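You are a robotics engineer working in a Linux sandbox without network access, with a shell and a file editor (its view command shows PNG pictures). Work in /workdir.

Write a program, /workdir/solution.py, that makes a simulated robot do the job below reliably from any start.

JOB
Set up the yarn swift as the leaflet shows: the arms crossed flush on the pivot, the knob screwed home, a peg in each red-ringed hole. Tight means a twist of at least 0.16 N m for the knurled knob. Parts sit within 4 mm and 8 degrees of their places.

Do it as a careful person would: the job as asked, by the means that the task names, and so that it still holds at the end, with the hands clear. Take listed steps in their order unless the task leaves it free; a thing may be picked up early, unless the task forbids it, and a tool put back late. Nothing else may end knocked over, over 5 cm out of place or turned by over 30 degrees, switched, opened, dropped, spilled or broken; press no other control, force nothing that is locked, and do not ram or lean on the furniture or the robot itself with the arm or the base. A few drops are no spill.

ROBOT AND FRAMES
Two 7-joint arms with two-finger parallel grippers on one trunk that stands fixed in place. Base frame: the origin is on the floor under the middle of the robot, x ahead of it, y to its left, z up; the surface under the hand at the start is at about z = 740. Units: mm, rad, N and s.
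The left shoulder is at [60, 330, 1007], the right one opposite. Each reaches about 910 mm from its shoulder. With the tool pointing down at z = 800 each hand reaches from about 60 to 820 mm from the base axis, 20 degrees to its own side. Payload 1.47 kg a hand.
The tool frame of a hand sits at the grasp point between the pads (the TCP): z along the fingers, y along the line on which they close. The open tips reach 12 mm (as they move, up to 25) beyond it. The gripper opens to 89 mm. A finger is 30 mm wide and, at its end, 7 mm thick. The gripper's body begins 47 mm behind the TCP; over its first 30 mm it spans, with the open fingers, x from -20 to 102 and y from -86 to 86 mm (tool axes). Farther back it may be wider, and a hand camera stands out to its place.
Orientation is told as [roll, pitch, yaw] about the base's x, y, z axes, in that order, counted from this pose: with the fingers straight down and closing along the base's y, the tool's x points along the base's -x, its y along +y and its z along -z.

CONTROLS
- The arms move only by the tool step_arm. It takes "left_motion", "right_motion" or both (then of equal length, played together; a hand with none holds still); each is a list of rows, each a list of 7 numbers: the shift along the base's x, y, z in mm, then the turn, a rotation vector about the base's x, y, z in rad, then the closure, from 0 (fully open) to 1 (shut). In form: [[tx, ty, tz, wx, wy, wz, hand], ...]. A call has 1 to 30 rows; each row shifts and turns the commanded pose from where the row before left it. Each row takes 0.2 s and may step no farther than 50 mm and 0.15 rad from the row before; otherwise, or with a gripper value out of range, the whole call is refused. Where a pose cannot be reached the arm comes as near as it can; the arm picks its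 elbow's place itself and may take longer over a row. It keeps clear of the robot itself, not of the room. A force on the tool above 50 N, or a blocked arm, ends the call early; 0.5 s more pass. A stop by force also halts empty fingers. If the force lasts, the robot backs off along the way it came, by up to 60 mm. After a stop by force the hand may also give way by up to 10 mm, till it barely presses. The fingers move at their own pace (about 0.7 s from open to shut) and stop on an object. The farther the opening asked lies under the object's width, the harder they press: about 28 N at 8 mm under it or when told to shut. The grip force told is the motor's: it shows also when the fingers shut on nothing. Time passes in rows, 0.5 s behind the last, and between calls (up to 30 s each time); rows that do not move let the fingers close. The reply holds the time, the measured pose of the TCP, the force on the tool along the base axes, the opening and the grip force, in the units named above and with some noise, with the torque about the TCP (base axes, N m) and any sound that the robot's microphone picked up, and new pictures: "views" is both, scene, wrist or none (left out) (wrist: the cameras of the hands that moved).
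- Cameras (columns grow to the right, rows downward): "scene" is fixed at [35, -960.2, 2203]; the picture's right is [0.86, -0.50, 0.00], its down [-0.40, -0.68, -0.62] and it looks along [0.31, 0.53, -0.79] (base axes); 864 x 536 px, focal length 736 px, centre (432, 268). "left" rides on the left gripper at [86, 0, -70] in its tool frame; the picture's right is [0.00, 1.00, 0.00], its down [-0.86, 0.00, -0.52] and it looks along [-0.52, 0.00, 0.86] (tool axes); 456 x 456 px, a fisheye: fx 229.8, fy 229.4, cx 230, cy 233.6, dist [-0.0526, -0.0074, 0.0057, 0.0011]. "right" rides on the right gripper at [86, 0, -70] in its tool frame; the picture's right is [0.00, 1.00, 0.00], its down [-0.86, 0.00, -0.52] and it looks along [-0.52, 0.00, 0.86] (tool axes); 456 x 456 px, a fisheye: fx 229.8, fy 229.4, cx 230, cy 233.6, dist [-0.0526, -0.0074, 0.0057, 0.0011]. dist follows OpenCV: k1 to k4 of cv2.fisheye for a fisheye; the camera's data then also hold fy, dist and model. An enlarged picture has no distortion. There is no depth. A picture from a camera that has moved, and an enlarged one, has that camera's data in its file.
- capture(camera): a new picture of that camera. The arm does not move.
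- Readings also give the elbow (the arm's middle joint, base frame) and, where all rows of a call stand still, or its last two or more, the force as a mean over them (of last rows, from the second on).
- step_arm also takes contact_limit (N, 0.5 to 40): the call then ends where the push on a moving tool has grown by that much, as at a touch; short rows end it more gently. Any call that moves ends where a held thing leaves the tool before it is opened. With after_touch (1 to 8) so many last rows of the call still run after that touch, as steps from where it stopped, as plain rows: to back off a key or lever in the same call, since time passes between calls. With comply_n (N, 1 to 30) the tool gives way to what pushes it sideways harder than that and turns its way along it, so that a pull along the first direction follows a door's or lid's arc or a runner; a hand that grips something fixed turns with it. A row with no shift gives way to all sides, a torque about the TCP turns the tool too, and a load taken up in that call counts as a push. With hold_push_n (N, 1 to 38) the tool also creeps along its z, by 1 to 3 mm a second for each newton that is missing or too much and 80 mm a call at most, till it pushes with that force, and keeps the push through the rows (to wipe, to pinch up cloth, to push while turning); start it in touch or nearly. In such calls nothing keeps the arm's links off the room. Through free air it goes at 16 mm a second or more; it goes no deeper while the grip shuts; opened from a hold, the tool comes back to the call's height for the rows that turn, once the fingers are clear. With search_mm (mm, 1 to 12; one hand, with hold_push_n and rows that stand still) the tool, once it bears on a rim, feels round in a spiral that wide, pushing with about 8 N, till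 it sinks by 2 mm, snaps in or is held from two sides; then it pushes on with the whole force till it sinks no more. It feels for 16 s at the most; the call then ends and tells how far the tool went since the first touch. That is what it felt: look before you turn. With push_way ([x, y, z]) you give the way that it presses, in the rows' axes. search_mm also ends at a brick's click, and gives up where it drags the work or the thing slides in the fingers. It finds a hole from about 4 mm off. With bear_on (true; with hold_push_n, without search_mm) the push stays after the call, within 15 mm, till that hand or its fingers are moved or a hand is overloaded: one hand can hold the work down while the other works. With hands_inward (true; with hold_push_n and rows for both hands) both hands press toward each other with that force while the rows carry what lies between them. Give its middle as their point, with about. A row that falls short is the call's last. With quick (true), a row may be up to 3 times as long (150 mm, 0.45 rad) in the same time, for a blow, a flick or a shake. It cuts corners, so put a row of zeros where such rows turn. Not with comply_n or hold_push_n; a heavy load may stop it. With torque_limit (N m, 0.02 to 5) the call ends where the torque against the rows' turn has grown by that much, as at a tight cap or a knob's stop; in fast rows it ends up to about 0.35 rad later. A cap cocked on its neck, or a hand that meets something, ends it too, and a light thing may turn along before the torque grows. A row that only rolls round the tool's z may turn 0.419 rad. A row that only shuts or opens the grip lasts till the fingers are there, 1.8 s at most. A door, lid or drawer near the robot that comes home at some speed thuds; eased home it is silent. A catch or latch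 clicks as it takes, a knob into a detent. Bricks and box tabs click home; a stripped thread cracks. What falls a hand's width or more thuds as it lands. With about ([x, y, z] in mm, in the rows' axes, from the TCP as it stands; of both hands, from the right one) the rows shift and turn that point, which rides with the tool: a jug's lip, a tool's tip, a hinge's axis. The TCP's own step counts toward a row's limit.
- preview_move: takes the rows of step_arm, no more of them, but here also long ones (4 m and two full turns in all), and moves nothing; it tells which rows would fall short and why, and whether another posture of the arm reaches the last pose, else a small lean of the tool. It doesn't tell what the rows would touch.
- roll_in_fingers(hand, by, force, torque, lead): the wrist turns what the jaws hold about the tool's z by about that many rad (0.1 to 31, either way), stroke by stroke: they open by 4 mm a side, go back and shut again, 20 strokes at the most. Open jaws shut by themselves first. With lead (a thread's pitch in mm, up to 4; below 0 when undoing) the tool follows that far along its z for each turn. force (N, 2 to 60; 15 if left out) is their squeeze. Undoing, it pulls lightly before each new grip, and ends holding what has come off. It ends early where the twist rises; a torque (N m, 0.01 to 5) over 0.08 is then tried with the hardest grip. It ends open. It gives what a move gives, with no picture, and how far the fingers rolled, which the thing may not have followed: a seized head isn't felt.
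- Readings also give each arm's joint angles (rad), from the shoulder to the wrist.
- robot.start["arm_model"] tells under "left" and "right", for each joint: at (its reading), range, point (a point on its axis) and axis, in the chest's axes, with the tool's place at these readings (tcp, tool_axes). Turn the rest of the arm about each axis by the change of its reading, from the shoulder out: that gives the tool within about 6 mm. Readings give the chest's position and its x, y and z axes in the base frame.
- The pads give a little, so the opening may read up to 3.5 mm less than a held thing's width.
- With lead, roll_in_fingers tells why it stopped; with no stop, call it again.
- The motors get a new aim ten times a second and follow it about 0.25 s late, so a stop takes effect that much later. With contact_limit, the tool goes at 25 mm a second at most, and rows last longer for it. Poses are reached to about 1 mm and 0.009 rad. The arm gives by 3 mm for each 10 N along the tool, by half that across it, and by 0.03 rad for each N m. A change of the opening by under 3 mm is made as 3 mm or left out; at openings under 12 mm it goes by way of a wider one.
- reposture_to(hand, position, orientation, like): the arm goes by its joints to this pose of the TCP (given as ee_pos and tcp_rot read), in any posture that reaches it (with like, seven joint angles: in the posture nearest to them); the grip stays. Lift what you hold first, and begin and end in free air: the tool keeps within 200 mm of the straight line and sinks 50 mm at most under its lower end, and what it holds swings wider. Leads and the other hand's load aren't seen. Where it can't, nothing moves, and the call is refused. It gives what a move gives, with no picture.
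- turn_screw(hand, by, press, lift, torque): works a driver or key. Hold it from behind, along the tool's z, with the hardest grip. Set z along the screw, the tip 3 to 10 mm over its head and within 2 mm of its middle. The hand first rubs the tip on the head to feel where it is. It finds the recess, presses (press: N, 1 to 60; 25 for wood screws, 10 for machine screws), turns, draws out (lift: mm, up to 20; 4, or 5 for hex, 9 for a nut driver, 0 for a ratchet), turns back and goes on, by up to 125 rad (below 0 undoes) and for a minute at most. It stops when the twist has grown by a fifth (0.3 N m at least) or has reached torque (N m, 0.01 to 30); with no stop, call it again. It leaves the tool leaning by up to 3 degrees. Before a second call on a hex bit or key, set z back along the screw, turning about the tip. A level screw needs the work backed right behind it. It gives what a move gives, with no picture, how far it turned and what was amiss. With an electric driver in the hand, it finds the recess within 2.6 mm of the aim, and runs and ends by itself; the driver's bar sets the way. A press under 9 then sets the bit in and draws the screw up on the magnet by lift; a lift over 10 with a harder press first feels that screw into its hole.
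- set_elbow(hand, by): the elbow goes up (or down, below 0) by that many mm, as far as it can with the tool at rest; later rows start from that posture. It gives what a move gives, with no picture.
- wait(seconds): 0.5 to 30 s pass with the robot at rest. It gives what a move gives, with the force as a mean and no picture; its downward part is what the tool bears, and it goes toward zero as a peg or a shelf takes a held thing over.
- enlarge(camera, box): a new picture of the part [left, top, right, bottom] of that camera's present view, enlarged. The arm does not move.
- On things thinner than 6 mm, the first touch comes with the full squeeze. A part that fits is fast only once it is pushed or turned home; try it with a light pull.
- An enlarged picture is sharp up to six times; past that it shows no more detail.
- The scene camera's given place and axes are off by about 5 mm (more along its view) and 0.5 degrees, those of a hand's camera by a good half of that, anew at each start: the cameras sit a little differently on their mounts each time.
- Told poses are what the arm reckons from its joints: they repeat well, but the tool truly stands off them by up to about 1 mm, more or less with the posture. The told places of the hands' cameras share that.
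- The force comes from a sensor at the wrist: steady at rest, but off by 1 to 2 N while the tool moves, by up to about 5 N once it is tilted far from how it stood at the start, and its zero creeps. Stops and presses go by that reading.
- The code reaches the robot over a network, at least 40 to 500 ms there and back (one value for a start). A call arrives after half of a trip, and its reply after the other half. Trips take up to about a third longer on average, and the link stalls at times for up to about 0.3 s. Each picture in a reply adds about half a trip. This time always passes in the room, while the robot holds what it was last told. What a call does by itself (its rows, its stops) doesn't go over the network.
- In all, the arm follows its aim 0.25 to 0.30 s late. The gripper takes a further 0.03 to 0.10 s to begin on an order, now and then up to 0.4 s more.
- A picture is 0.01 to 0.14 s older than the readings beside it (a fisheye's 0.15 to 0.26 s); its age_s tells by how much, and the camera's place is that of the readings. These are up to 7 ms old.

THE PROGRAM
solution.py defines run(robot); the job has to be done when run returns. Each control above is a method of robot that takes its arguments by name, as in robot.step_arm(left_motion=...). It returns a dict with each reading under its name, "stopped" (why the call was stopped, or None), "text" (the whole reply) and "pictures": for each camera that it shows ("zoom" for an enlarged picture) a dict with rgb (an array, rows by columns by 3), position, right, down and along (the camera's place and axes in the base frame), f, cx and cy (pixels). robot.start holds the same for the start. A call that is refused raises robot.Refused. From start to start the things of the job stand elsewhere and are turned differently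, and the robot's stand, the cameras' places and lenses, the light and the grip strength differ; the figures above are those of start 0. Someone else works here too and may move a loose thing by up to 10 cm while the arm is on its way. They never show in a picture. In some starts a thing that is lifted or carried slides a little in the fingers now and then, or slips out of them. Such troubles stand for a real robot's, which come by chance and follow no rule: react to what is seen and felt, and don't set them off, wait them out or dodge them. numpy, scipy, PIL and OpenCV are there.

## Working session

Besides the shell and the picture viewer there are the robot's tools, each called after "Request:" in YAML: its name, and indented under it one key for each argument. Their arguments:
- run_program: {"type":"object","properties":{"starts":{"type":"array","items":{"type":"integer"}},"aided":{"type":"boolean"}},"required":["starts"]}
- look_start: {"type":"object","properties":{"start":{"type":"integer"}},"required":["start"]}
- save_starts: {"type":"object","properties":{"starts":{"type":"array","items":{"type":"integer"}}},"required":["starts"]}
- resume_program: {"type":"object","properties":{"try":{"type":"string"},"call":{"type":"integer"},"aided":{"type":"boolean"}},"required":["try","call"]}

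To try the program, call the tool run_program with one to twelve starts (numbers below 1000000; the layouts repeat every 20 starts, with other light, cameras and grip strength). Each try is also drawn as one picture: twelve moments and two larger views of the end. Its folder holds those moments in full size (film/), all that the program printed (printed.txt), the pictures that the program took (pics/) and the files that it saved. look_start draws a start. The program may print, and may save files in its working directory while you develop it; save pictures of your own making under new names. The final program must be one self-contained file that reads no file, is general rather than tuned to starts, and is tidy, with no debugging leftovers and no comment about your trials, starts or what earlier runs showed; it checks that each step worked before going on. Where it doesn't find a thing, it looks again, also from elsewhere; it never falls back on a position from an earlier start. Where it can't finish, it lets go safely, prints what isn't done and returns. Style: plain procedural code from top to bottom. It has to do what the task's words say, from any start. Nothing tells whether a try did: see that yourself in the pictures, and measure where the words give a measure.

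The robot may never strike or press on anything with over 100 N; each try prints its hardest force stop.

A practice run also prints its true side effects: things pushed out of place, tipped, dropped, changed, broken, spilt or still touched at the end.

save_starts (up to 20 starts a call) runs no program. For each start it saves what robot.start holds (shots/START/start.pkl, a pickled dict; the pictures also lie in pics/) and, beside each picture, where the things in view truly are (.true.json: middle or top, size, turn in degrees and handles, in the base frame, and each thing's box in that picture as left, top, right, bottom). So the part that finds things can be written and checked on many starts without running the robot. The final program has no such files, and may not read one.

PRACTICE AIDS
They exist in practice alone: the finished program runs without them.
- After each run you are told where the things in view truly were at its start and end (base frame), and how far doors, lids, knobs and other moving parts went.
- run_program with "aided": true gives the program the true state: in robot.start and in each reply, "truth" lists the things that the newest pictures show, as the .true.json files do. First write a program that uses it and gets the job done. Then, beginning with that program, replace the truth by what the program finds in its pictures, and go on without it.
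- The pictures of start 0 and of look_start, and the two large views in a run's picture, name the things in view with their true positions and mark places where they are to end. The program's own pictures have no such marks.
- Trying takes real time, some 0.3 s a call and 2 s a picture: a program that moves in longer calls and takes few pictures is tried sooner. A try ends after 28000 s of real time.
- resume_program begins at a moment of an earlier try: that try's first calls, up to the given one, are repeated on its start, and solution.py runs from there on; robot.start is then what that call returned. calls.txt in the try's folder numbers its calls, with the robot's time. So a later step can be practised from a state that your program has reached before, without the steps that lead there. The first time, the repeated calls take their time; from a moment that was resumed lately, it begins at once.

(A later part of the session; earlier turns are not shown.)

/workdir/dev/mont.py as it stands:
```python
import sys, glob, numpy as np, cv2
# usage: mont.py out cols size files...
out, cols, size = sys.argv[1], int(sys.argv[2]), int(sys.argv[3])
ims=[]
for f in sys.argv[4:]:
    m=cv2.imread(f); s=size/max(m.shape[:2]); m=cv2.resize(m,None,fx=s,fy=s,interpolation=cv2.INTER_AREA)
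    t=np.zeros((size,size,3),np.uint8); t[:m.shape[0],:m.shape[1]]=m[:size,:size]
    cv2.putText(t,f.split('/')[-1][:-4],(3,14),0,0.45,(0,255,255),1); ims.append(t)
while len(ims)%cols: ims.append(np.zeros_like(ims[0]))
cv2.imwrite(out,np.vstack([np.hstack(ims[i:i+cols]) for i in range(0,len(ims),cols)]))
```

```bash
cd /workdir && cut -c1-330 runs/009_start9/printed.txt | grep -v "stopped in row" | sed -e 's/ \[[-0-9. ]*\] F/ F/' | head -48;  python3 dev/mont.py dev/m.png 6 280 $(ls runs/009_start9/pics/*zoom.png | tail -6)
```

```text
right err [0.  0.1 0. ] F [0.4, 0.3, 0.0] T [-0.06, 0.06, 0.0] w 53.3 0.0 t 299.6
right err [ 0.   0.  -0.6] F [0.0, -0.2, 0.3] T [0.01, -0.01, 0.0] w 53.3 0.1 t 300.9
[0.52, 0.274, -0.03, 1.778, 0.009, 1.082, -0.07] [174.1, -267.1, 1274.8]
F [0.4, 0.1, 0.1] T [-0.03, 0.05, -0.01] [541.3, -70.7, 938.2] [0.0, 0.005, -2.583] 53.3 303.1 ['right hand out of reach, approached as far as the arm can: row 1']
right err [ 0.3  1.  -0.2] F [0.1, 0.2, 0.0] T [-0.04, 0.01, -0.01] w 43.9 0.1 t 305.8
right err [-0.2  1.1  0. ] F [0.2, 0.1, 0.3] T [-0.03, 0.03, 0.0] w 43.9 0.1 t 307.8
right err [-0.5  0.7  0.1] F [0.1, 0.2, 0.1] T [-0.03, 0.01, 0.0] w 21.3 20.8 t 309.5
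right err [-0.8  0.3  0. ] F [0.3, 0.0, -0.3] T [-0.01, 0.04, -0.01] w 21.3 20.0 t 310.8
right err [0.2 1.1 0.1] F [0.5, -0.1, 0.1] T [0.02, 0.04, 0.0] w 21.3 19.9 t 313.1
right err [0.  0.5 0.1] F [0.0, 0.4, -0.1] T [-0.07, 0.0, -0.01] w 21.3 19.9 t 314.4
right err [ 0.1  0.9 18.8] F [0.5, 0.3, 1.3] T [-0.05, 0.01, -0.01] w 21.3 20.2 t 316.5
right err [0.  0.1 0.9] F [0.2, -0.2, 2.5] T [0.0, 0.01, -0.01] w 21.3 19.4 t 317.8
right err [0.1 0.2 1.7] F [0.2, -0.2, 4.1] T [-0.04, 0.07, 0.0] w 21.3 20.4 t 319.1
right err [0.  0.1 2.6] F [0.3, 0.1, 5.4] T [-0.02, 0.03, -0.01] w 21.3 19.2 t 320.4
right err [0.7 0.9 3.7] F [-0.3, -0.4, 6.8] T [-0.08, 0.04, -0.01] w 21.3 20.0 t 321.7
right err [1.  1.2 4.6] F [-0.6, -0.4, 8.2] T [-0.06, 0.01, -0.01] w 21.3 20.0 t 323.0
[('swift base', [541.0, -70.0, 781.0], -153.0, 0), ('dark swift arm', [541.0, -70.0, 800.0], -44.0, 2), ('pale swift arm', [541.0, -70.0, 799.0], 47.0, 1), ('yarn peg', [453.0, 15.0, 858.0], -82.0, 0)]
right err [0.9 1.1 5.2] F [0.3, 0.2, 0.2] T [-0.03, 0.04, 0.0] w 43.9 0.1 t 326.2
    ['heard: thud']
right err [-0.4 -1.1  0. ] F [0.4, 0.1, 0.0] T [-0.03, 0.05, -0.01] w 43.9 0.0 t 327.3
right err [-0.2 -1.3 -0.5] F [0.3, 0.3, 0.2] T [-0.06, 0.04, 0.0] w 43.9 0.1 t 329.6
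right err [ 0.2 -0.9 -0.3] F [0.4, 0.0, 0.2] T [-0.01, 0.06, 0.0] w 43.9 0.1 t 330.8
right err [ 0.  -0.7 -0.6] F [0.2, 0.0, 0.2] T [-0.02, 0.01, 0.0] w 21.3 20.0 t 332.5
right err [ 0.  -0.3 -0.7] F [0.4, 0.3, -0.2] T [-0.05, 0.06, 0.0] w 21.3 19.9 t 333.8
right err [-0.2 -0.9 -0.2] F [0.4, 0.1, -0.4] T [-0.03, 0.05, 0.0] w 21.3 19.7 t 335.7
right err [-0.7 -0.4 -0.1] F [0.0, 0.1, 0.1] T [-0.03, 0.0, -0.01] w 21.3 19.9 t 336.9
right err [ 0.7 -0.5 18.4] F [0.3, 0.2, 1.0] T [-0.05, -0.04, -0.01] w 21.3 19.5 t 339.1
right err [-0.2  0.1  0.8] F [1.2, -0.5, 2.5] T [-0.1, -0.01, 0.0] w 21.3 19.8 t 340.4
right err [-0.1  0.2  1.6] F [0.6, -0.2, 3.8] T [-0.12, 0.03, 0.0] w 21.3 19.9 t 341.7
right err [-0.3  0.1  2.5] F [0.7, 0.2, 4.9] T [-0.07, 0.04, 0.0] w 21.3 20.1 t 343.0
right err [0.3 0.2 3.4] F [0.3, -0.3, 6.4] T [-0.09, 0.11, 0.01] w 21.3 19.3 t 344.3
right err [0.5 0.3 4.2] F [0.1, -0.1, 7.5] T [-0.06, 0.09, 0.0] w 21.3 19.9 t 345.6
right err [0.6 0.4 5.2] F [0.3, -0.1, 7.6] T [-0.03, 0.09, 0.0] w 21.3 20.1 t 346.9
[('swift base', [541.0, -70.0, 781.0], -153.0, 0), ('dark swift arm', [541.0, -71.0, 800.0], -44.0, 2), ('pale swift arm', [541.0, -71.0, 799.0], 47.0, 1), ('yarn peg', [633.0, -154.0, 858.0], -81.0, 1)]
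right err [0.4 0.6 5.9] F [0.4, 0.2, -0.1] T [-0.03, 0.05, 0.0] w 43.9 0.0 t 349.7
right err [-0.6  0.1 -0.4] F [0.4, 0.2, 0.0] T [-0.03, 0.06, -0.01] w 43.9 0.1 t 350.8
right err [-0.8 -0.3 -0.4] F [0.3, 0.4, 0.3] T [-0.07, 0.05, 0.0] w 43.9 0.1 t 352.4
right err [-0.6 -0.4 -0.5] F [0.3, -0.1, 0.0] T [0.01, 0.04, 0.01] w 43.9 0.1 t 353.7
right err [-0.7 -0.6 -0.2] F [0.3, 0.1, 0.2] T [-0.02, 0.06, 0.0] w 21.3 19.1 t 355.4
right err [-1.1 -0.3 -0.2] F [0.2, 0.0, -0.4] T [-0.01, 0.03, 0.0] w 21.3 20.5 t 356.7
right err [-0.7 -0.6 -0.4] F [0.5, -0.1, -0.1] T [0.0, 0.08, 0.0] w 21.3 20.0 t 358.4
right err [-0.5  0.2 -0.7] F [0.4, 0.0, 0.0] T [-0.01, 0.06, 0.0] w 21.3 19.7 t 359.7
right err [-0.2  0.4 18.8] F [0.8, 0.2, 1.1] T [-0.02, 0.06, 0.01] w 21.3 19.5 t 361.9
right err [0.  0.1 0.8] F [0.1, 0.4, 2.5] T [-0.02, 0.08, 0.0] w 21.3 20.3 t 363.2
right err [0.2 0.1 1.6] F [0.0, -0.1, 4.2] T [-0.03, 0.12, 0.0] w 21.3 20.0 t 364.4
right err [ 0.3 -0.2  2.5] F [0.2, 0.3, 5.7] T [-0.01, 0.11, 0.0] w 21.3 19.6 t 365.7
right err [ 1.5 -0.2  3.3] F [0.1, 0.0, 7.0] T [-0.06, 0.08, 0.0] w 21.3 19.8 t 367.0
right err [ 1.5 -0.2  4.3] F [0.5, 0.2, 6.9] T [-0.05, 0.07, 0.0] w 21.3 19.9 t 368.3
```

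View /workdir/dev/m.png

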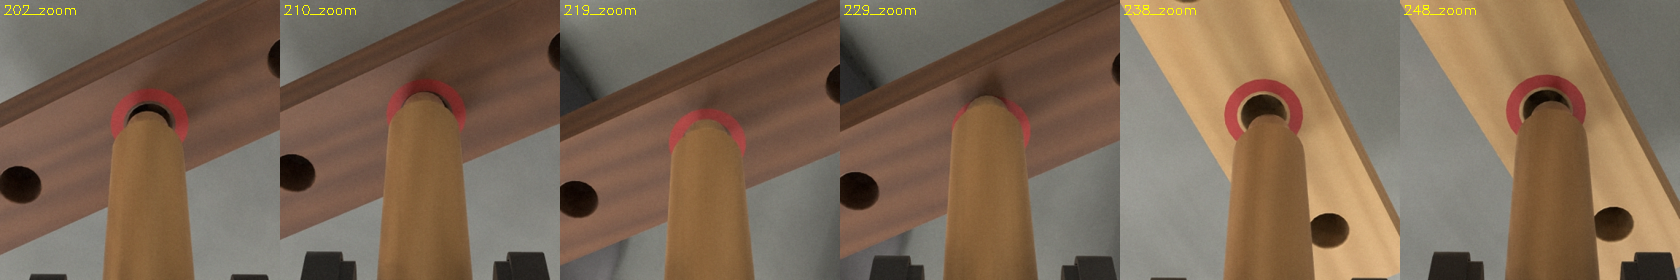

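```bash
cd /workdir
mkdir -p dev/src && cat > dev/src/10_robot.py <<'EOF'
"""Assemble the yarn swift: dark arm, pale arm, knob, then a peg in each ringed hole."""
import numpy as np
import cv2
from scipy.spatial.transform import Rotation

HANDS = ('left', 'right')
UP = np.array([0.0, 0.0, 1.0])
TABLE = 740.0

# The robot (mm, rad).
TOOL_DOWN = np.diag([-1.0, 1.0, -1.0])
FULL_OPEN = 88.9
WRIST_BEHIND, WRIST_ASIDE, WRIST_REACH = 246.6, 76.3, 638.0
TWIST_RANGE = 2.6

state = {}


# ---------------------------------------------------------------- geometry

def frame(position=(0, 0, 0), axes=np.eye(3)):
    pose = np.eye(4)
    pose[:3, :3], pose[:3, 3] = axes, position
    return pose


def turn(vector):
    return Rotation.from_rotvec(vector).as_matrix()


def turn_vector(axes):
    return Rotation.from_matrix(axes).as_rotvec()


def unit(vector):
    return vector / (np.linalg.norm(vector, axis=-1, keepdims=True) + 1e-12)


def heading(angle):
    return np.array([np.cos(angle), np.sin(angle), 0.0])


def bearing(vector):
    return np.arctan2(vector[1], vector[0])


def wrap(angle, period=2 * np.pi):
    return (angle + period / 2) % period - period / 2


def to_world(pose, points):
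    return np.asarray(points) @ pose[:3, :3].T + pose[:3, 3]


def to_local(pose, points):
    return (np.asarray(points) - pose[:3, 3]) @ pose[:3, :3]


def shifted(pose, shift):
    return frame(pose[:3, 3] + shift, pose[:3, :3])


def apart(one, other):
    """Level distance between two poses."""
    return np.linalg.norm(one[:2, 3] - other[:2, 3])


def swing_between(start, end):
    """The shortest turn that takes one unit vector to another, as a rotation vector."""
    cross = np.cross(start, end)
    return unit(cross) * np.arctan2(np.linalg.norm(cross), start @ end)


def tool_axes(facing, lean=0.0):
    """Fingers down, the camera on the side `facing`; a lean raises the camera."""
    return turn(UP * (facing + np.pi)) @ TOOL_DOWN @ turn([0, lean, 0])


# ---------------------------------------------------------------- the arms

def wrist_line(hand, pose):
    """From the shoulder to where the tool's axis passes the wrist."""
    return pose[:3, 3] - WRIST_BEHIND * pose[:3, 2] - state['shoulder'][hand]


def swing_and_twist(hand, pose):
    """The tool's tilt from straight down, and the camera's side counted from straight outward."""
    swing = swing_between(-UP, pose[:3, 2])
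    facing = bearing(turn(-swing) @ pose[:3, 0])
    return swing, wrap(facing - bearing(wrist_line(hand, pose)))


def reach_margin(hand, pose):
    """How far (roughly in mm) a tool pose lies inside what the arm does in its plain posture."""
    line, along = wrist_line(hand, pose), pose[:3, 2]
    stretch = np.linalg.norm(line - WRIST_ASIDE * unit(line - (line @ along) * along))
    level = np.linalg.norm(line[:2])
    twist = swing_and_twist(hand, pose)[1]
    forearm = np.arctan2(line[2], level - WRIST_ASIDE) - np.arccos(min(stretch / 650, 1.0)) - 0.22
    forearm = np.cos(forearm) * heading(bearing(line)) + np.sin(forearm) * UP
    wrist_bend = np.arccos(np.clip(forearm @ along, -1, 1))
    return min(WRIST_REACH - stretch, level - 230, 200 * (TWIST_RANGE - abs(twist)),
               200 * (wrist_bend - 0.3))


def poses_between(hand, start, goal, count, start_twist=None):
    """Poses on the straight way to the goal; the wrist turns through the middle of its range."""
    (swing0, twist0), (swing1, twist1) = swing_and_twist(hand, start), swing_and_twist(hand, goal)
    facing0 = bearing(wrist_line(hand, start)) + (twist0 if start_twist is None else start_twist)
    facing1 = bearing(wrist_line(hand, goal)) + twist1
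    return [frame(start[:3, 3] + share * (goal[:3, 3] - start[:3, 3]),
                  turn(swing0 + share * (swing1 - swing0))
                  @ tool_axes(facing0 + share * (facing1 - facing0)))
            for share in np.linspace(0, 1, count + 1)[1:]]


def read(hand, what):
    return np.array(state['reading'][f'{hand}_{what}'], float)


def tool_pose(hand):
    axes = Rotation.from_euler('xyz', read(hand, 'tcp_rot')).as_matrix() @ TOOL_DOWN
    return frame(read(hand, 'ee_pos'), axes)


def wrist_twist(hand):
    """The twist of the present aim, on the side where the last joint really stands."""
    joint = read(hand, 'joint angles')[6] * (1 if hand == 'left' else -1)
    return joint + wrap(swing_and_twist(hand, state['aim'][hand])[1] - joint)


def play(hand, poses, **options):
    """Lead one hand through the poses, a row each. Tells why it stopped, or None."""
    closure = float(np.clip(1 - state['width'][hand] / FULL_OPEN, 0, 1))
    for first in range(0, len(poses), 30):
        rows, last = [], state['aim'][hand]
        for pose in poses[first:first + 30]:
            step = [*(pose[:3, 3] - last[:3, 3]), *turn_vector(pose[:3, :3] @ last[:3, :3].T)]
            rows.append([round(float(value), 6) + 0.0 for value in step] + [closure])
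            last = pose
        reply = state['reading'] = state['robot'].step_arm(**{hand + '_motion': rows}, **options)
        stop = reply['stopped'] or ('out of reach' if 'out of reach' in reply['text'] else None)
        state['aim'][hand] = tool_pose(hand) if stop else last
        if stop:
            return stop
    return None


def move(hand, goal, step=35.0, rest=0, **options):
    """Go straight to a tool pose, then stand still for `rest` rows."""
    start, twist = state['aim'][hand], wrist_twist(hand)
    way = [start] + poses_between(hand, start, goal, 4, twist)
    angle = max(np.linalg.norm(turn_vector(b[:3, :3] @ a[:3, :3].T)) for a, b in zip(way, way[1:]))
    length = np.linalg.norm(goal[:3, 3] - start[:3, 3])
    count = max(1, int(np.ceil(max(length / step, 4 * angle / 0.13))))
    return play(hand, poses_between(hand, start, goal, count, twist) + [goal] * rest, **options)


def set_fingers(hand, width):
    state['width'][hand] = width
    play(hand, [state['aim'][hand]] * 3)
    return float(read(hand, 'width'))


def finger_reach(width):
    """How far the finger tips stand beyond the TCP at this opening."""
    return np.sqrt(55.0 ** 2 - (width / 2 - 9.0) ** 2) - 30.0


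def level_elbow(hand):
    if abs(read(hand, 'joint angles')[2]) > 0.45:
        state['reading'] = state['robot'].set_elbow(hand=hand, by=200)
        state['aim'][hand] = tool_pose(hand)


def high_pose(hand, azimuth, radius, lean=0.0):
    """A pose high above the table, at a bearing and distance from the shoulder."""
    place = state['shoulder'][hand] + radius * heading(azimuth)
    return frame([place[0], place[1], TABLE + 320], tool_axes(azimuth, lean))


def park_pose(hand):
    return high_pose(hand, 1.0 if hand == 'left' else -1.0, 340)


# ---------------------------------------------------------------- pictures

def camera_pose(picture):
    axes = np.column_stack([picture['right'], picture['down'], picture['along']])
    return frame(picture['position'], Rotation.from_matrix(axes).as_matrix())


def make_view(picture, camera):
    view = {key: picture.get(key) for key in ('f', 'fy', 'cx', 'cy', 'dist')}
    view.update(camera=camera, told=camera_pose(picture), rgb=np.asarray(picture['rgb'], np.float32))
    view['pose'] = view['told'] @ state['camera error'][camera]
    if camera in HANDS:
        view['tool'] = view['told'] @ np.linalg.inv(state['mount'][camera])
        view['width'] = float(read(camera, 'width'))
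    return view


def project(view, points):
    """Pixel places of points of the base frame."""
    x, y, z = np.moveaxis(to_local(view['pose'], points), -1, 0)
    if view['dist'] is None:
        scale = 1 / np.maximum(z, 1e-3)
    else:
        radius = np.hypot(x, y) + 1e-9
        angle = np.minimum(np.arctan2(radius, z), 1.5)
        scale = angle * np.polyval([*view['dist'][::-1], 1.0], angle ** 2) / radius
    return np.stack([view['f'] * x * scale + view['cx'],
                     (view['fy'] or view['f']) * y * scale + view['cy']], -1)


def capture(camera):
    return make_view(state['robot'].capture(camera=camera)['pictures'][camera], camera)


def close_up(hand, points):
    """An enlarged picture of the hand's camera that takes in these points."""
    lens = dict(state['lens'][hand], pose=tool_pose(hand) @ state['mount'][hand] @ state['camera error'][hand])
    size = np.array(lens['rgb'].shape[1::-1])
    pixels = np.clip(project(lens, points), 0.13 * size, 0.87 * size)
    half = max(np.ptp(pixels, axis=0).max() / 2 + 4, size.min() / 12)
    half = min(half, 0.26 * size.min())
    middle = np.clip((pixels.min(0) + pixels.max(0)) / 2, half + 0.08 * size, 0.92 * size - half)
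    box = [int(value) for value in (*(middle - half), *(middle + half))]
    return make_view(state['robot'].enlarge(camera=hand, box=box)['pictures']['zoom'], hand)


def connect(robot):
    """Take over the robot's readings, shoulders and cameras as they are at the start."""
    start = robot.start
    chest = frame(start['chest position'], np.array(start['chest axes']).T)
    state.clear()
    state.update(robot=robot, reading=start, aim={}, width={}, shoulder={}, mount={}, lens={})
    state['camera error'] = {camera: np.eye(4) for camera in HANDS + ('scene',)}
    for hand in HANDS:
        picture = start['pictures'][hand]
        state['aim'][hand], state['width'][hand] = tool_pose(hand), FULL_OPEN
        state['shoulder'][hand] = to_world(chest, start['arm_model'][hand]['point'][1])
        state['mount'][hand] = np.linalg.inv(tool_pose(hand)) @ camera_pose(picture)
        state['lens'][hand] = make_view(picture, hand)
EOF
cat > dev/c1.py <<'EOF'

import pickle
LOG=[]
def keep(tag, view):
    v=dict(view); v['rgb']=v['rgb'].astype(np.uint8); v['tag']=tag; v['truth']=TR[-1]; LOG.append(v)
TR=[]
def spy(robot):
    for n in ('capture','enlarge'):
        def w(f=getattr(robot,n), **k):
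            r=f(**k); TR.append(r.get('truth')); return r
        setattr(robot,n,w)
def note(h,tag):
    e=np.linalg.inv(state['aim'][h])@tool_pose(h)
    print(tag,h,np.round(e[:3,3],1),'q',read(h,'joint angles'),'tw',round(wrist_twist(h),2),'m',round(reach_margin(h,state['aim'][h])))
def run(robot):
    spy(robot); connect(robot)
    known={}
    def learn():
        ts=TR[-1] or []
        for n in set(t['name'] for t in ts):
            l=[t for t in ts if t['name']==n]
            if n!='yarn peg' or len(l)==4: known[n]=l
    TR.append(robot.start['truth']); learn()
    for h in HANDS:
        a=state['aim'][h]; s=1 if h=='left' else -1
        move(h,frame([*park_pose(h)[:2,3],1060],tool_axes(bearing(wrist_line(h,park_pose(h)))+np.clip(wrist_twist(h),-2,2))))
        print(move(h,park_pose(h))); level_elbow(h); note(h,'park')
    keep('scene',capture('scene')); learn()
    for h in HANDS:
        s=1 if h=='left' else -1
        for az in (0.6,0.3,0,-0.3,-0.6):
            st=move(h,high_pose(h,az*s,400,0.4),rest=1)
            if st: print(st)
            keep('survey',capture(h)); learn()
        note(h,'fan'); move(h,park_pose(h))
    def best(p):
        return min(HANDS,key=lambda h:np.linalg.norm((p-state['shoulder'][h])[:2]))
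    cur=[None]
    def visit(name,i,z,half,back,height,twist=0,lean=0,facing=None):
        p=np.array([*known[name][i]['centre'][:2],z]); h=best(p)
        if cur[0] not in (None,h):
            move(cur[0],shifted(state['aim'][cur[0]],[0,0,60])); move(cur[0],park_pose(cur[0]))
        cur[0]=h
        if facing is None: facing=bearing(p-state['shoulder'][h])+twist
        g=frame(p-back*heading(facing)+UP*height,tool_axes(facing,lean))
        if reach_margin(h,g)<0: print('skip',name,twist); return
        a=state['aim'][h]
        if a[2,3]<895: move(h,frame([*a[:2,3],900],a[:3,:3]))
        if g[2,3]<900: move(h,frame([*g[:2,3],900],g[:3,:3]))
        st=move(h,g,rest=1); note(h,name)
        if st: print(st)
        keep(name+' wide',capture(h)); learn()
        p=np.array([*known[name][i]['centre'][:2],z])
        keep(name,close_up(h,p+half*np.array([[1,0,0],[-1,0,0],[0,1,0],[0,-1,0]])))
    for n in ('pale swift arm','dark swift arm'):
        f=wrap(np.radians(known[n][0]['yaw']),np.pi)
        visit(n,0,758,130,0,140,facing=f)
        visit(n,0,758,30,40,50,facing=f)
    for tw,back,ht,ln in ((0,40,80,0),(-1.5,10,65,0),(1.5,10,65,0),(0,60,50,0),(0,10,65,0.5)):
        visit('swift base',0,790,45,back,ht,tw,ln)
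    visit('knurled knob',0,755,35,20,110,1.5)
    visit('yarn peg',1,810,50,20,100,1.2)
    pickle.dump(LOG,open('views.pkl','wb'))
EOF
cat dev/src/10_robot.py dev/c1.py > solution.py
```

```text
(no output)
```

Request:
run_program:
  starts: [5,12]
  aided: true

```text
start 5: the program ran to its end; ended at 108 s after 76 calls; force stops 0; side effects: none; picture: runs/010_start5/film.png
truly, at the start (base frame, mm): swift base middle [638.0, 85.0, 781.0], turned 37.0 degrees; dark swift arm middle [530.0, 289.0, 749.0], turned -5.0 degrees; pale swift arm middle [589.0, 392.0, 749.0], turned 0.0 degrees; yarn peg middle [465.0, -207.0, 800.0], turned -83.0 degrees; yarn peg middle [517.0, -201.0, 800.0], turned -83.0 degrees; yarn peg middle [568.0, -194.0, 800.0], turned -83.0 degrees; yarn peg middle [620.0, -188.0, 800.0], turned -83.0 degrees; knurled knob middle [376.0, -98.0, 751.0], turned -51.0 degrees; peg holder middle [543.0, -198.0, 750.0], turned -83.0 degrees
truly, at the end (base frame, mm): swift base middle [638.0, 85.0, 781.0], turned 37.0 degrees; dark swift arm middle [530.0, 289.0, 749.0], turned -5.0 degrees; pale swift arm middle [589.0, 392.0, 749.0], turned 0.0 degrees; yarn peg middle [465.0, -207.0, 800.0], turned -83.0 degrees; yarn peg middle [517.0, -201.0, 800.0], turned -83.0 degrees; yarn peg middle [568.0, -194.0, 800.0], turned -83.0 degrees; yarn peg middle [620.0, -188.0, 800.0], turned -83.0 degrees; knurled knob middle [376.0, -98.0, 751.0], turned -51.0 degrees; peg holder middle [543.0, -198.0, 750.0], turned -83.0 degrees; basket handle middle [413.0, 710.0, 757.0], turned -90.0 degrees; felt carrot middle [413.0, 869.0, 798.0], turned -90.0 degrees; felt carrot middle [413.0, 925.0, 798.0], turned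 -90.0 degrees
None
park left [0. 0. 0.] q [-0.504 -0.518 -0.384  2.217 -0.192  1.414  0.188] tw -0.0 m 111
None
park right [ 0. -0.  0.] q [-0.447 -0.532 -0.426  2.217 -0.213  1.421  0.208] tw 0.01 m 110
fan left [0.9 0.8 0.2] q [ 0.38  -0.586  0.182  2.433  0.157  0.892 -0.122] tw -0.0 m 74
fan right [ 0.6  0.  -0.2] q [ 0.422 -0.586  0.148  2.436  0.12   0.887 -0.093] tw 0.0 m 74
pale swift arm left [ 0.2  0.2 -0.1] q [ 0.031  0.281 -0.161  1.894  0.054  0.974 -0.152] tw -0.12 m 119
pale swift arm left [-0.2  0.1  0.4] q [ 0.021  0.316 -0.15   2.14   0.073  0.693 -0.175] tw -0.13 m 59
dark swift arm left [ 0.2 -0.1 -0.1] q [ 0.147  0.089 -0.061  2.143  0.009  0.911 -0.01 ] tw -0.0 m 103
dark swift arm left [-0.3  0.1  0.1] q [ 0.143  0.147 -0.056  2.379  0.017  0.62  -0.016] tw -0.0 m 40
swift base left [-0.1 -0.1 -0.4] q [ 0.354  0.485  0.056  1.672 -0.031  0.983  0.023] tw -0.0 m 115
swift base left [-0.1  0.6  0. ] q [ 0.166  0.66   0.293  1.464 -0.208  1.049 -1.396] tw -1.52 m 79
swift base left [-0.3  0.4 -0.3] q [ 0.557  0.651 -0.187  1.463  0.134  1.042  1.435] tw 1.52 m 79
swift base left [ 0.8  0.2 -0.6] q [ 0.36   0.466  0.047  1.794 -0.024  0.881  0.016] tw -0.0 m 103
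skip swift base 0
knurled knob right [-0.4 -1.8 -0.3] q [ 0.885 -0.119 -0.304  2.485 -0.051  0.768 -1.511] tw 1.55 m 67
yarn peg right [-1.8 -1.1 -0.9] q [ 0.674  0.056 -0.449  2.154  0.037  0.934 -1.271] tw 1.24 m 109

start 12: the program ran to its end; ended at 97 s after 73 calls; force stops 0; side effects: none; picture: runs/010_start12/film.png
truly, at the start (base frame, mm): swift base middle [548.0, 367.0, 781.0], turned -159.0 degrees; dark swift arm middle [301.0, 635.0, 749.0], turned -144.0 degrees; pale swift arm middle [447.0, 550.0, 749.0], turned 39.0 degrees; yarn peg middle [614.0, 215.0, 800.0], turned -48.0 degrees; yarn peg middle [653.0, 250.0, 800.0], turned -48.0 degrees; yarn peg middle [691.0, 285.0, 800.0], turned -48.0 degrees; yarn peg middle [730.0, 319.0, 800.0], turned -48.0 degrees; knurled knob middle [630.0, 504.0, 751.0], turned 40.0 degrees; knob nut middle [120.0, 669.0, 752.0], turned -45.0 degrees; peg holder middle [672.0, 267.0, 750.0], turned -48.0 degrees; knob nut middle [76.0, 713.0, 752.0], turned -45.0 degrees; basket hoop middle [203.0, 812.0, 747.0], turned 45.0 degrees
truly, at the end (base frame, mm): swift base middle [548.0, 367.0, 781.0], turned -159.0 degrees; dark swift arm middle [301.0, 635.0, 749.0], turned -144.0 degrees; pale swift arm middle [447.0, 550.0, 749.0], turned 39.0 degrees; yarn peg middle [614.0, 215.0, 800.0], turned -48.0 degrees; yarn peg middle [653.0, 250.0, 800.0], turned -48.0 degrees; yarn peg middle [691.0, 285.0, 800.0], turned -48.0 degrees; yarn peg middle [730.0, 319.0, 800.0], turned -48.0 degrees; knurled knob middle [630.0, 504.0, 751.0], turned 40.0 degrees; peg holder middle [672.0, 267.0, 750.0], turned -48.0 degrees
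None
park left [0.5 0.3 0.2] q [-0.527 -0.511 -0.365  2.218 -0.18   1.41   0.176] tw -0.0 m 110
None
park right [ 0.2  0.6 -0.4] q [-0.583 -0.503 -0.325  2.217 -0.155  1.408  0.161] tw 0.0 m 110
fan left [0.2 0.1 0.4] q [ 0.358 -0.593  0.201  2.438  0.169  0.89  -0.133] tw -0.0 m 74
fan right [-0.   0.4 -0. ] q [ 0.319 -0.595  0.229  2.433  0.197  0.899 -0.157] tw -0.0 m 74
pale swift arm left [-0.5 -0.3  0.3] q [-1.690e-01  5.000e-03 -3.490e-01  2.248e+00  2.000e-03  8.900e-01
  1.620e-01] tw 0.16 m 97
pale swift arm left [-0.7  0.   0.2] q [-0.162  0.077 -0.335  2.477  0.045  0.593  0.147] tw 0.18 m 32
dark swift arm left [-1.1  0.  -0.2] q [-0.337 -0.213 -0.557  2.445 -0.141  0.883 -0.164] tw -0.27 m 90
dark swift arm left [-0.8 -0.3 -0.1] q [-0.3   -0.113 -0.653  2.67  -0.124  0.565 -0.215] tw -0.3 m 19
swift base left [-1.4  0.9  0.3] q [ 0.082  0.063 -0.157  2.267  0.016  0.813 -0.012] tw 0.0 m 81
swift base left [0.3 1.3 0.1] q [ 0.003  0.208 -0.101  2.128  0.026  0.812 -1.541] tw -1.52 m 83
swift base left [ 0.2 -0.   0.4] q [ 0.187  0.215 -0.251  2.129  0.079  0.805  1.461] tw 1.52 m 83
swift base left [-0.1 -0.7  0.1] q [ 0.141  0.066 -0.218  2.365  0.024  0.712 -0.021] tw -0.0 m 58
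skip swift base 0
knurled knob left [ 0.2 -1.2  0.3] q [ 0.106  0.555 -0.454  1.644  0.278  1.004  1.36 ] tw 1.53 m 109
yarn peg left [-0.5 -1.3  0.8] q [ 0.368  0.463 -0.248  1.604  0.12   1.089  1.155] tw 1.23 m 101
```

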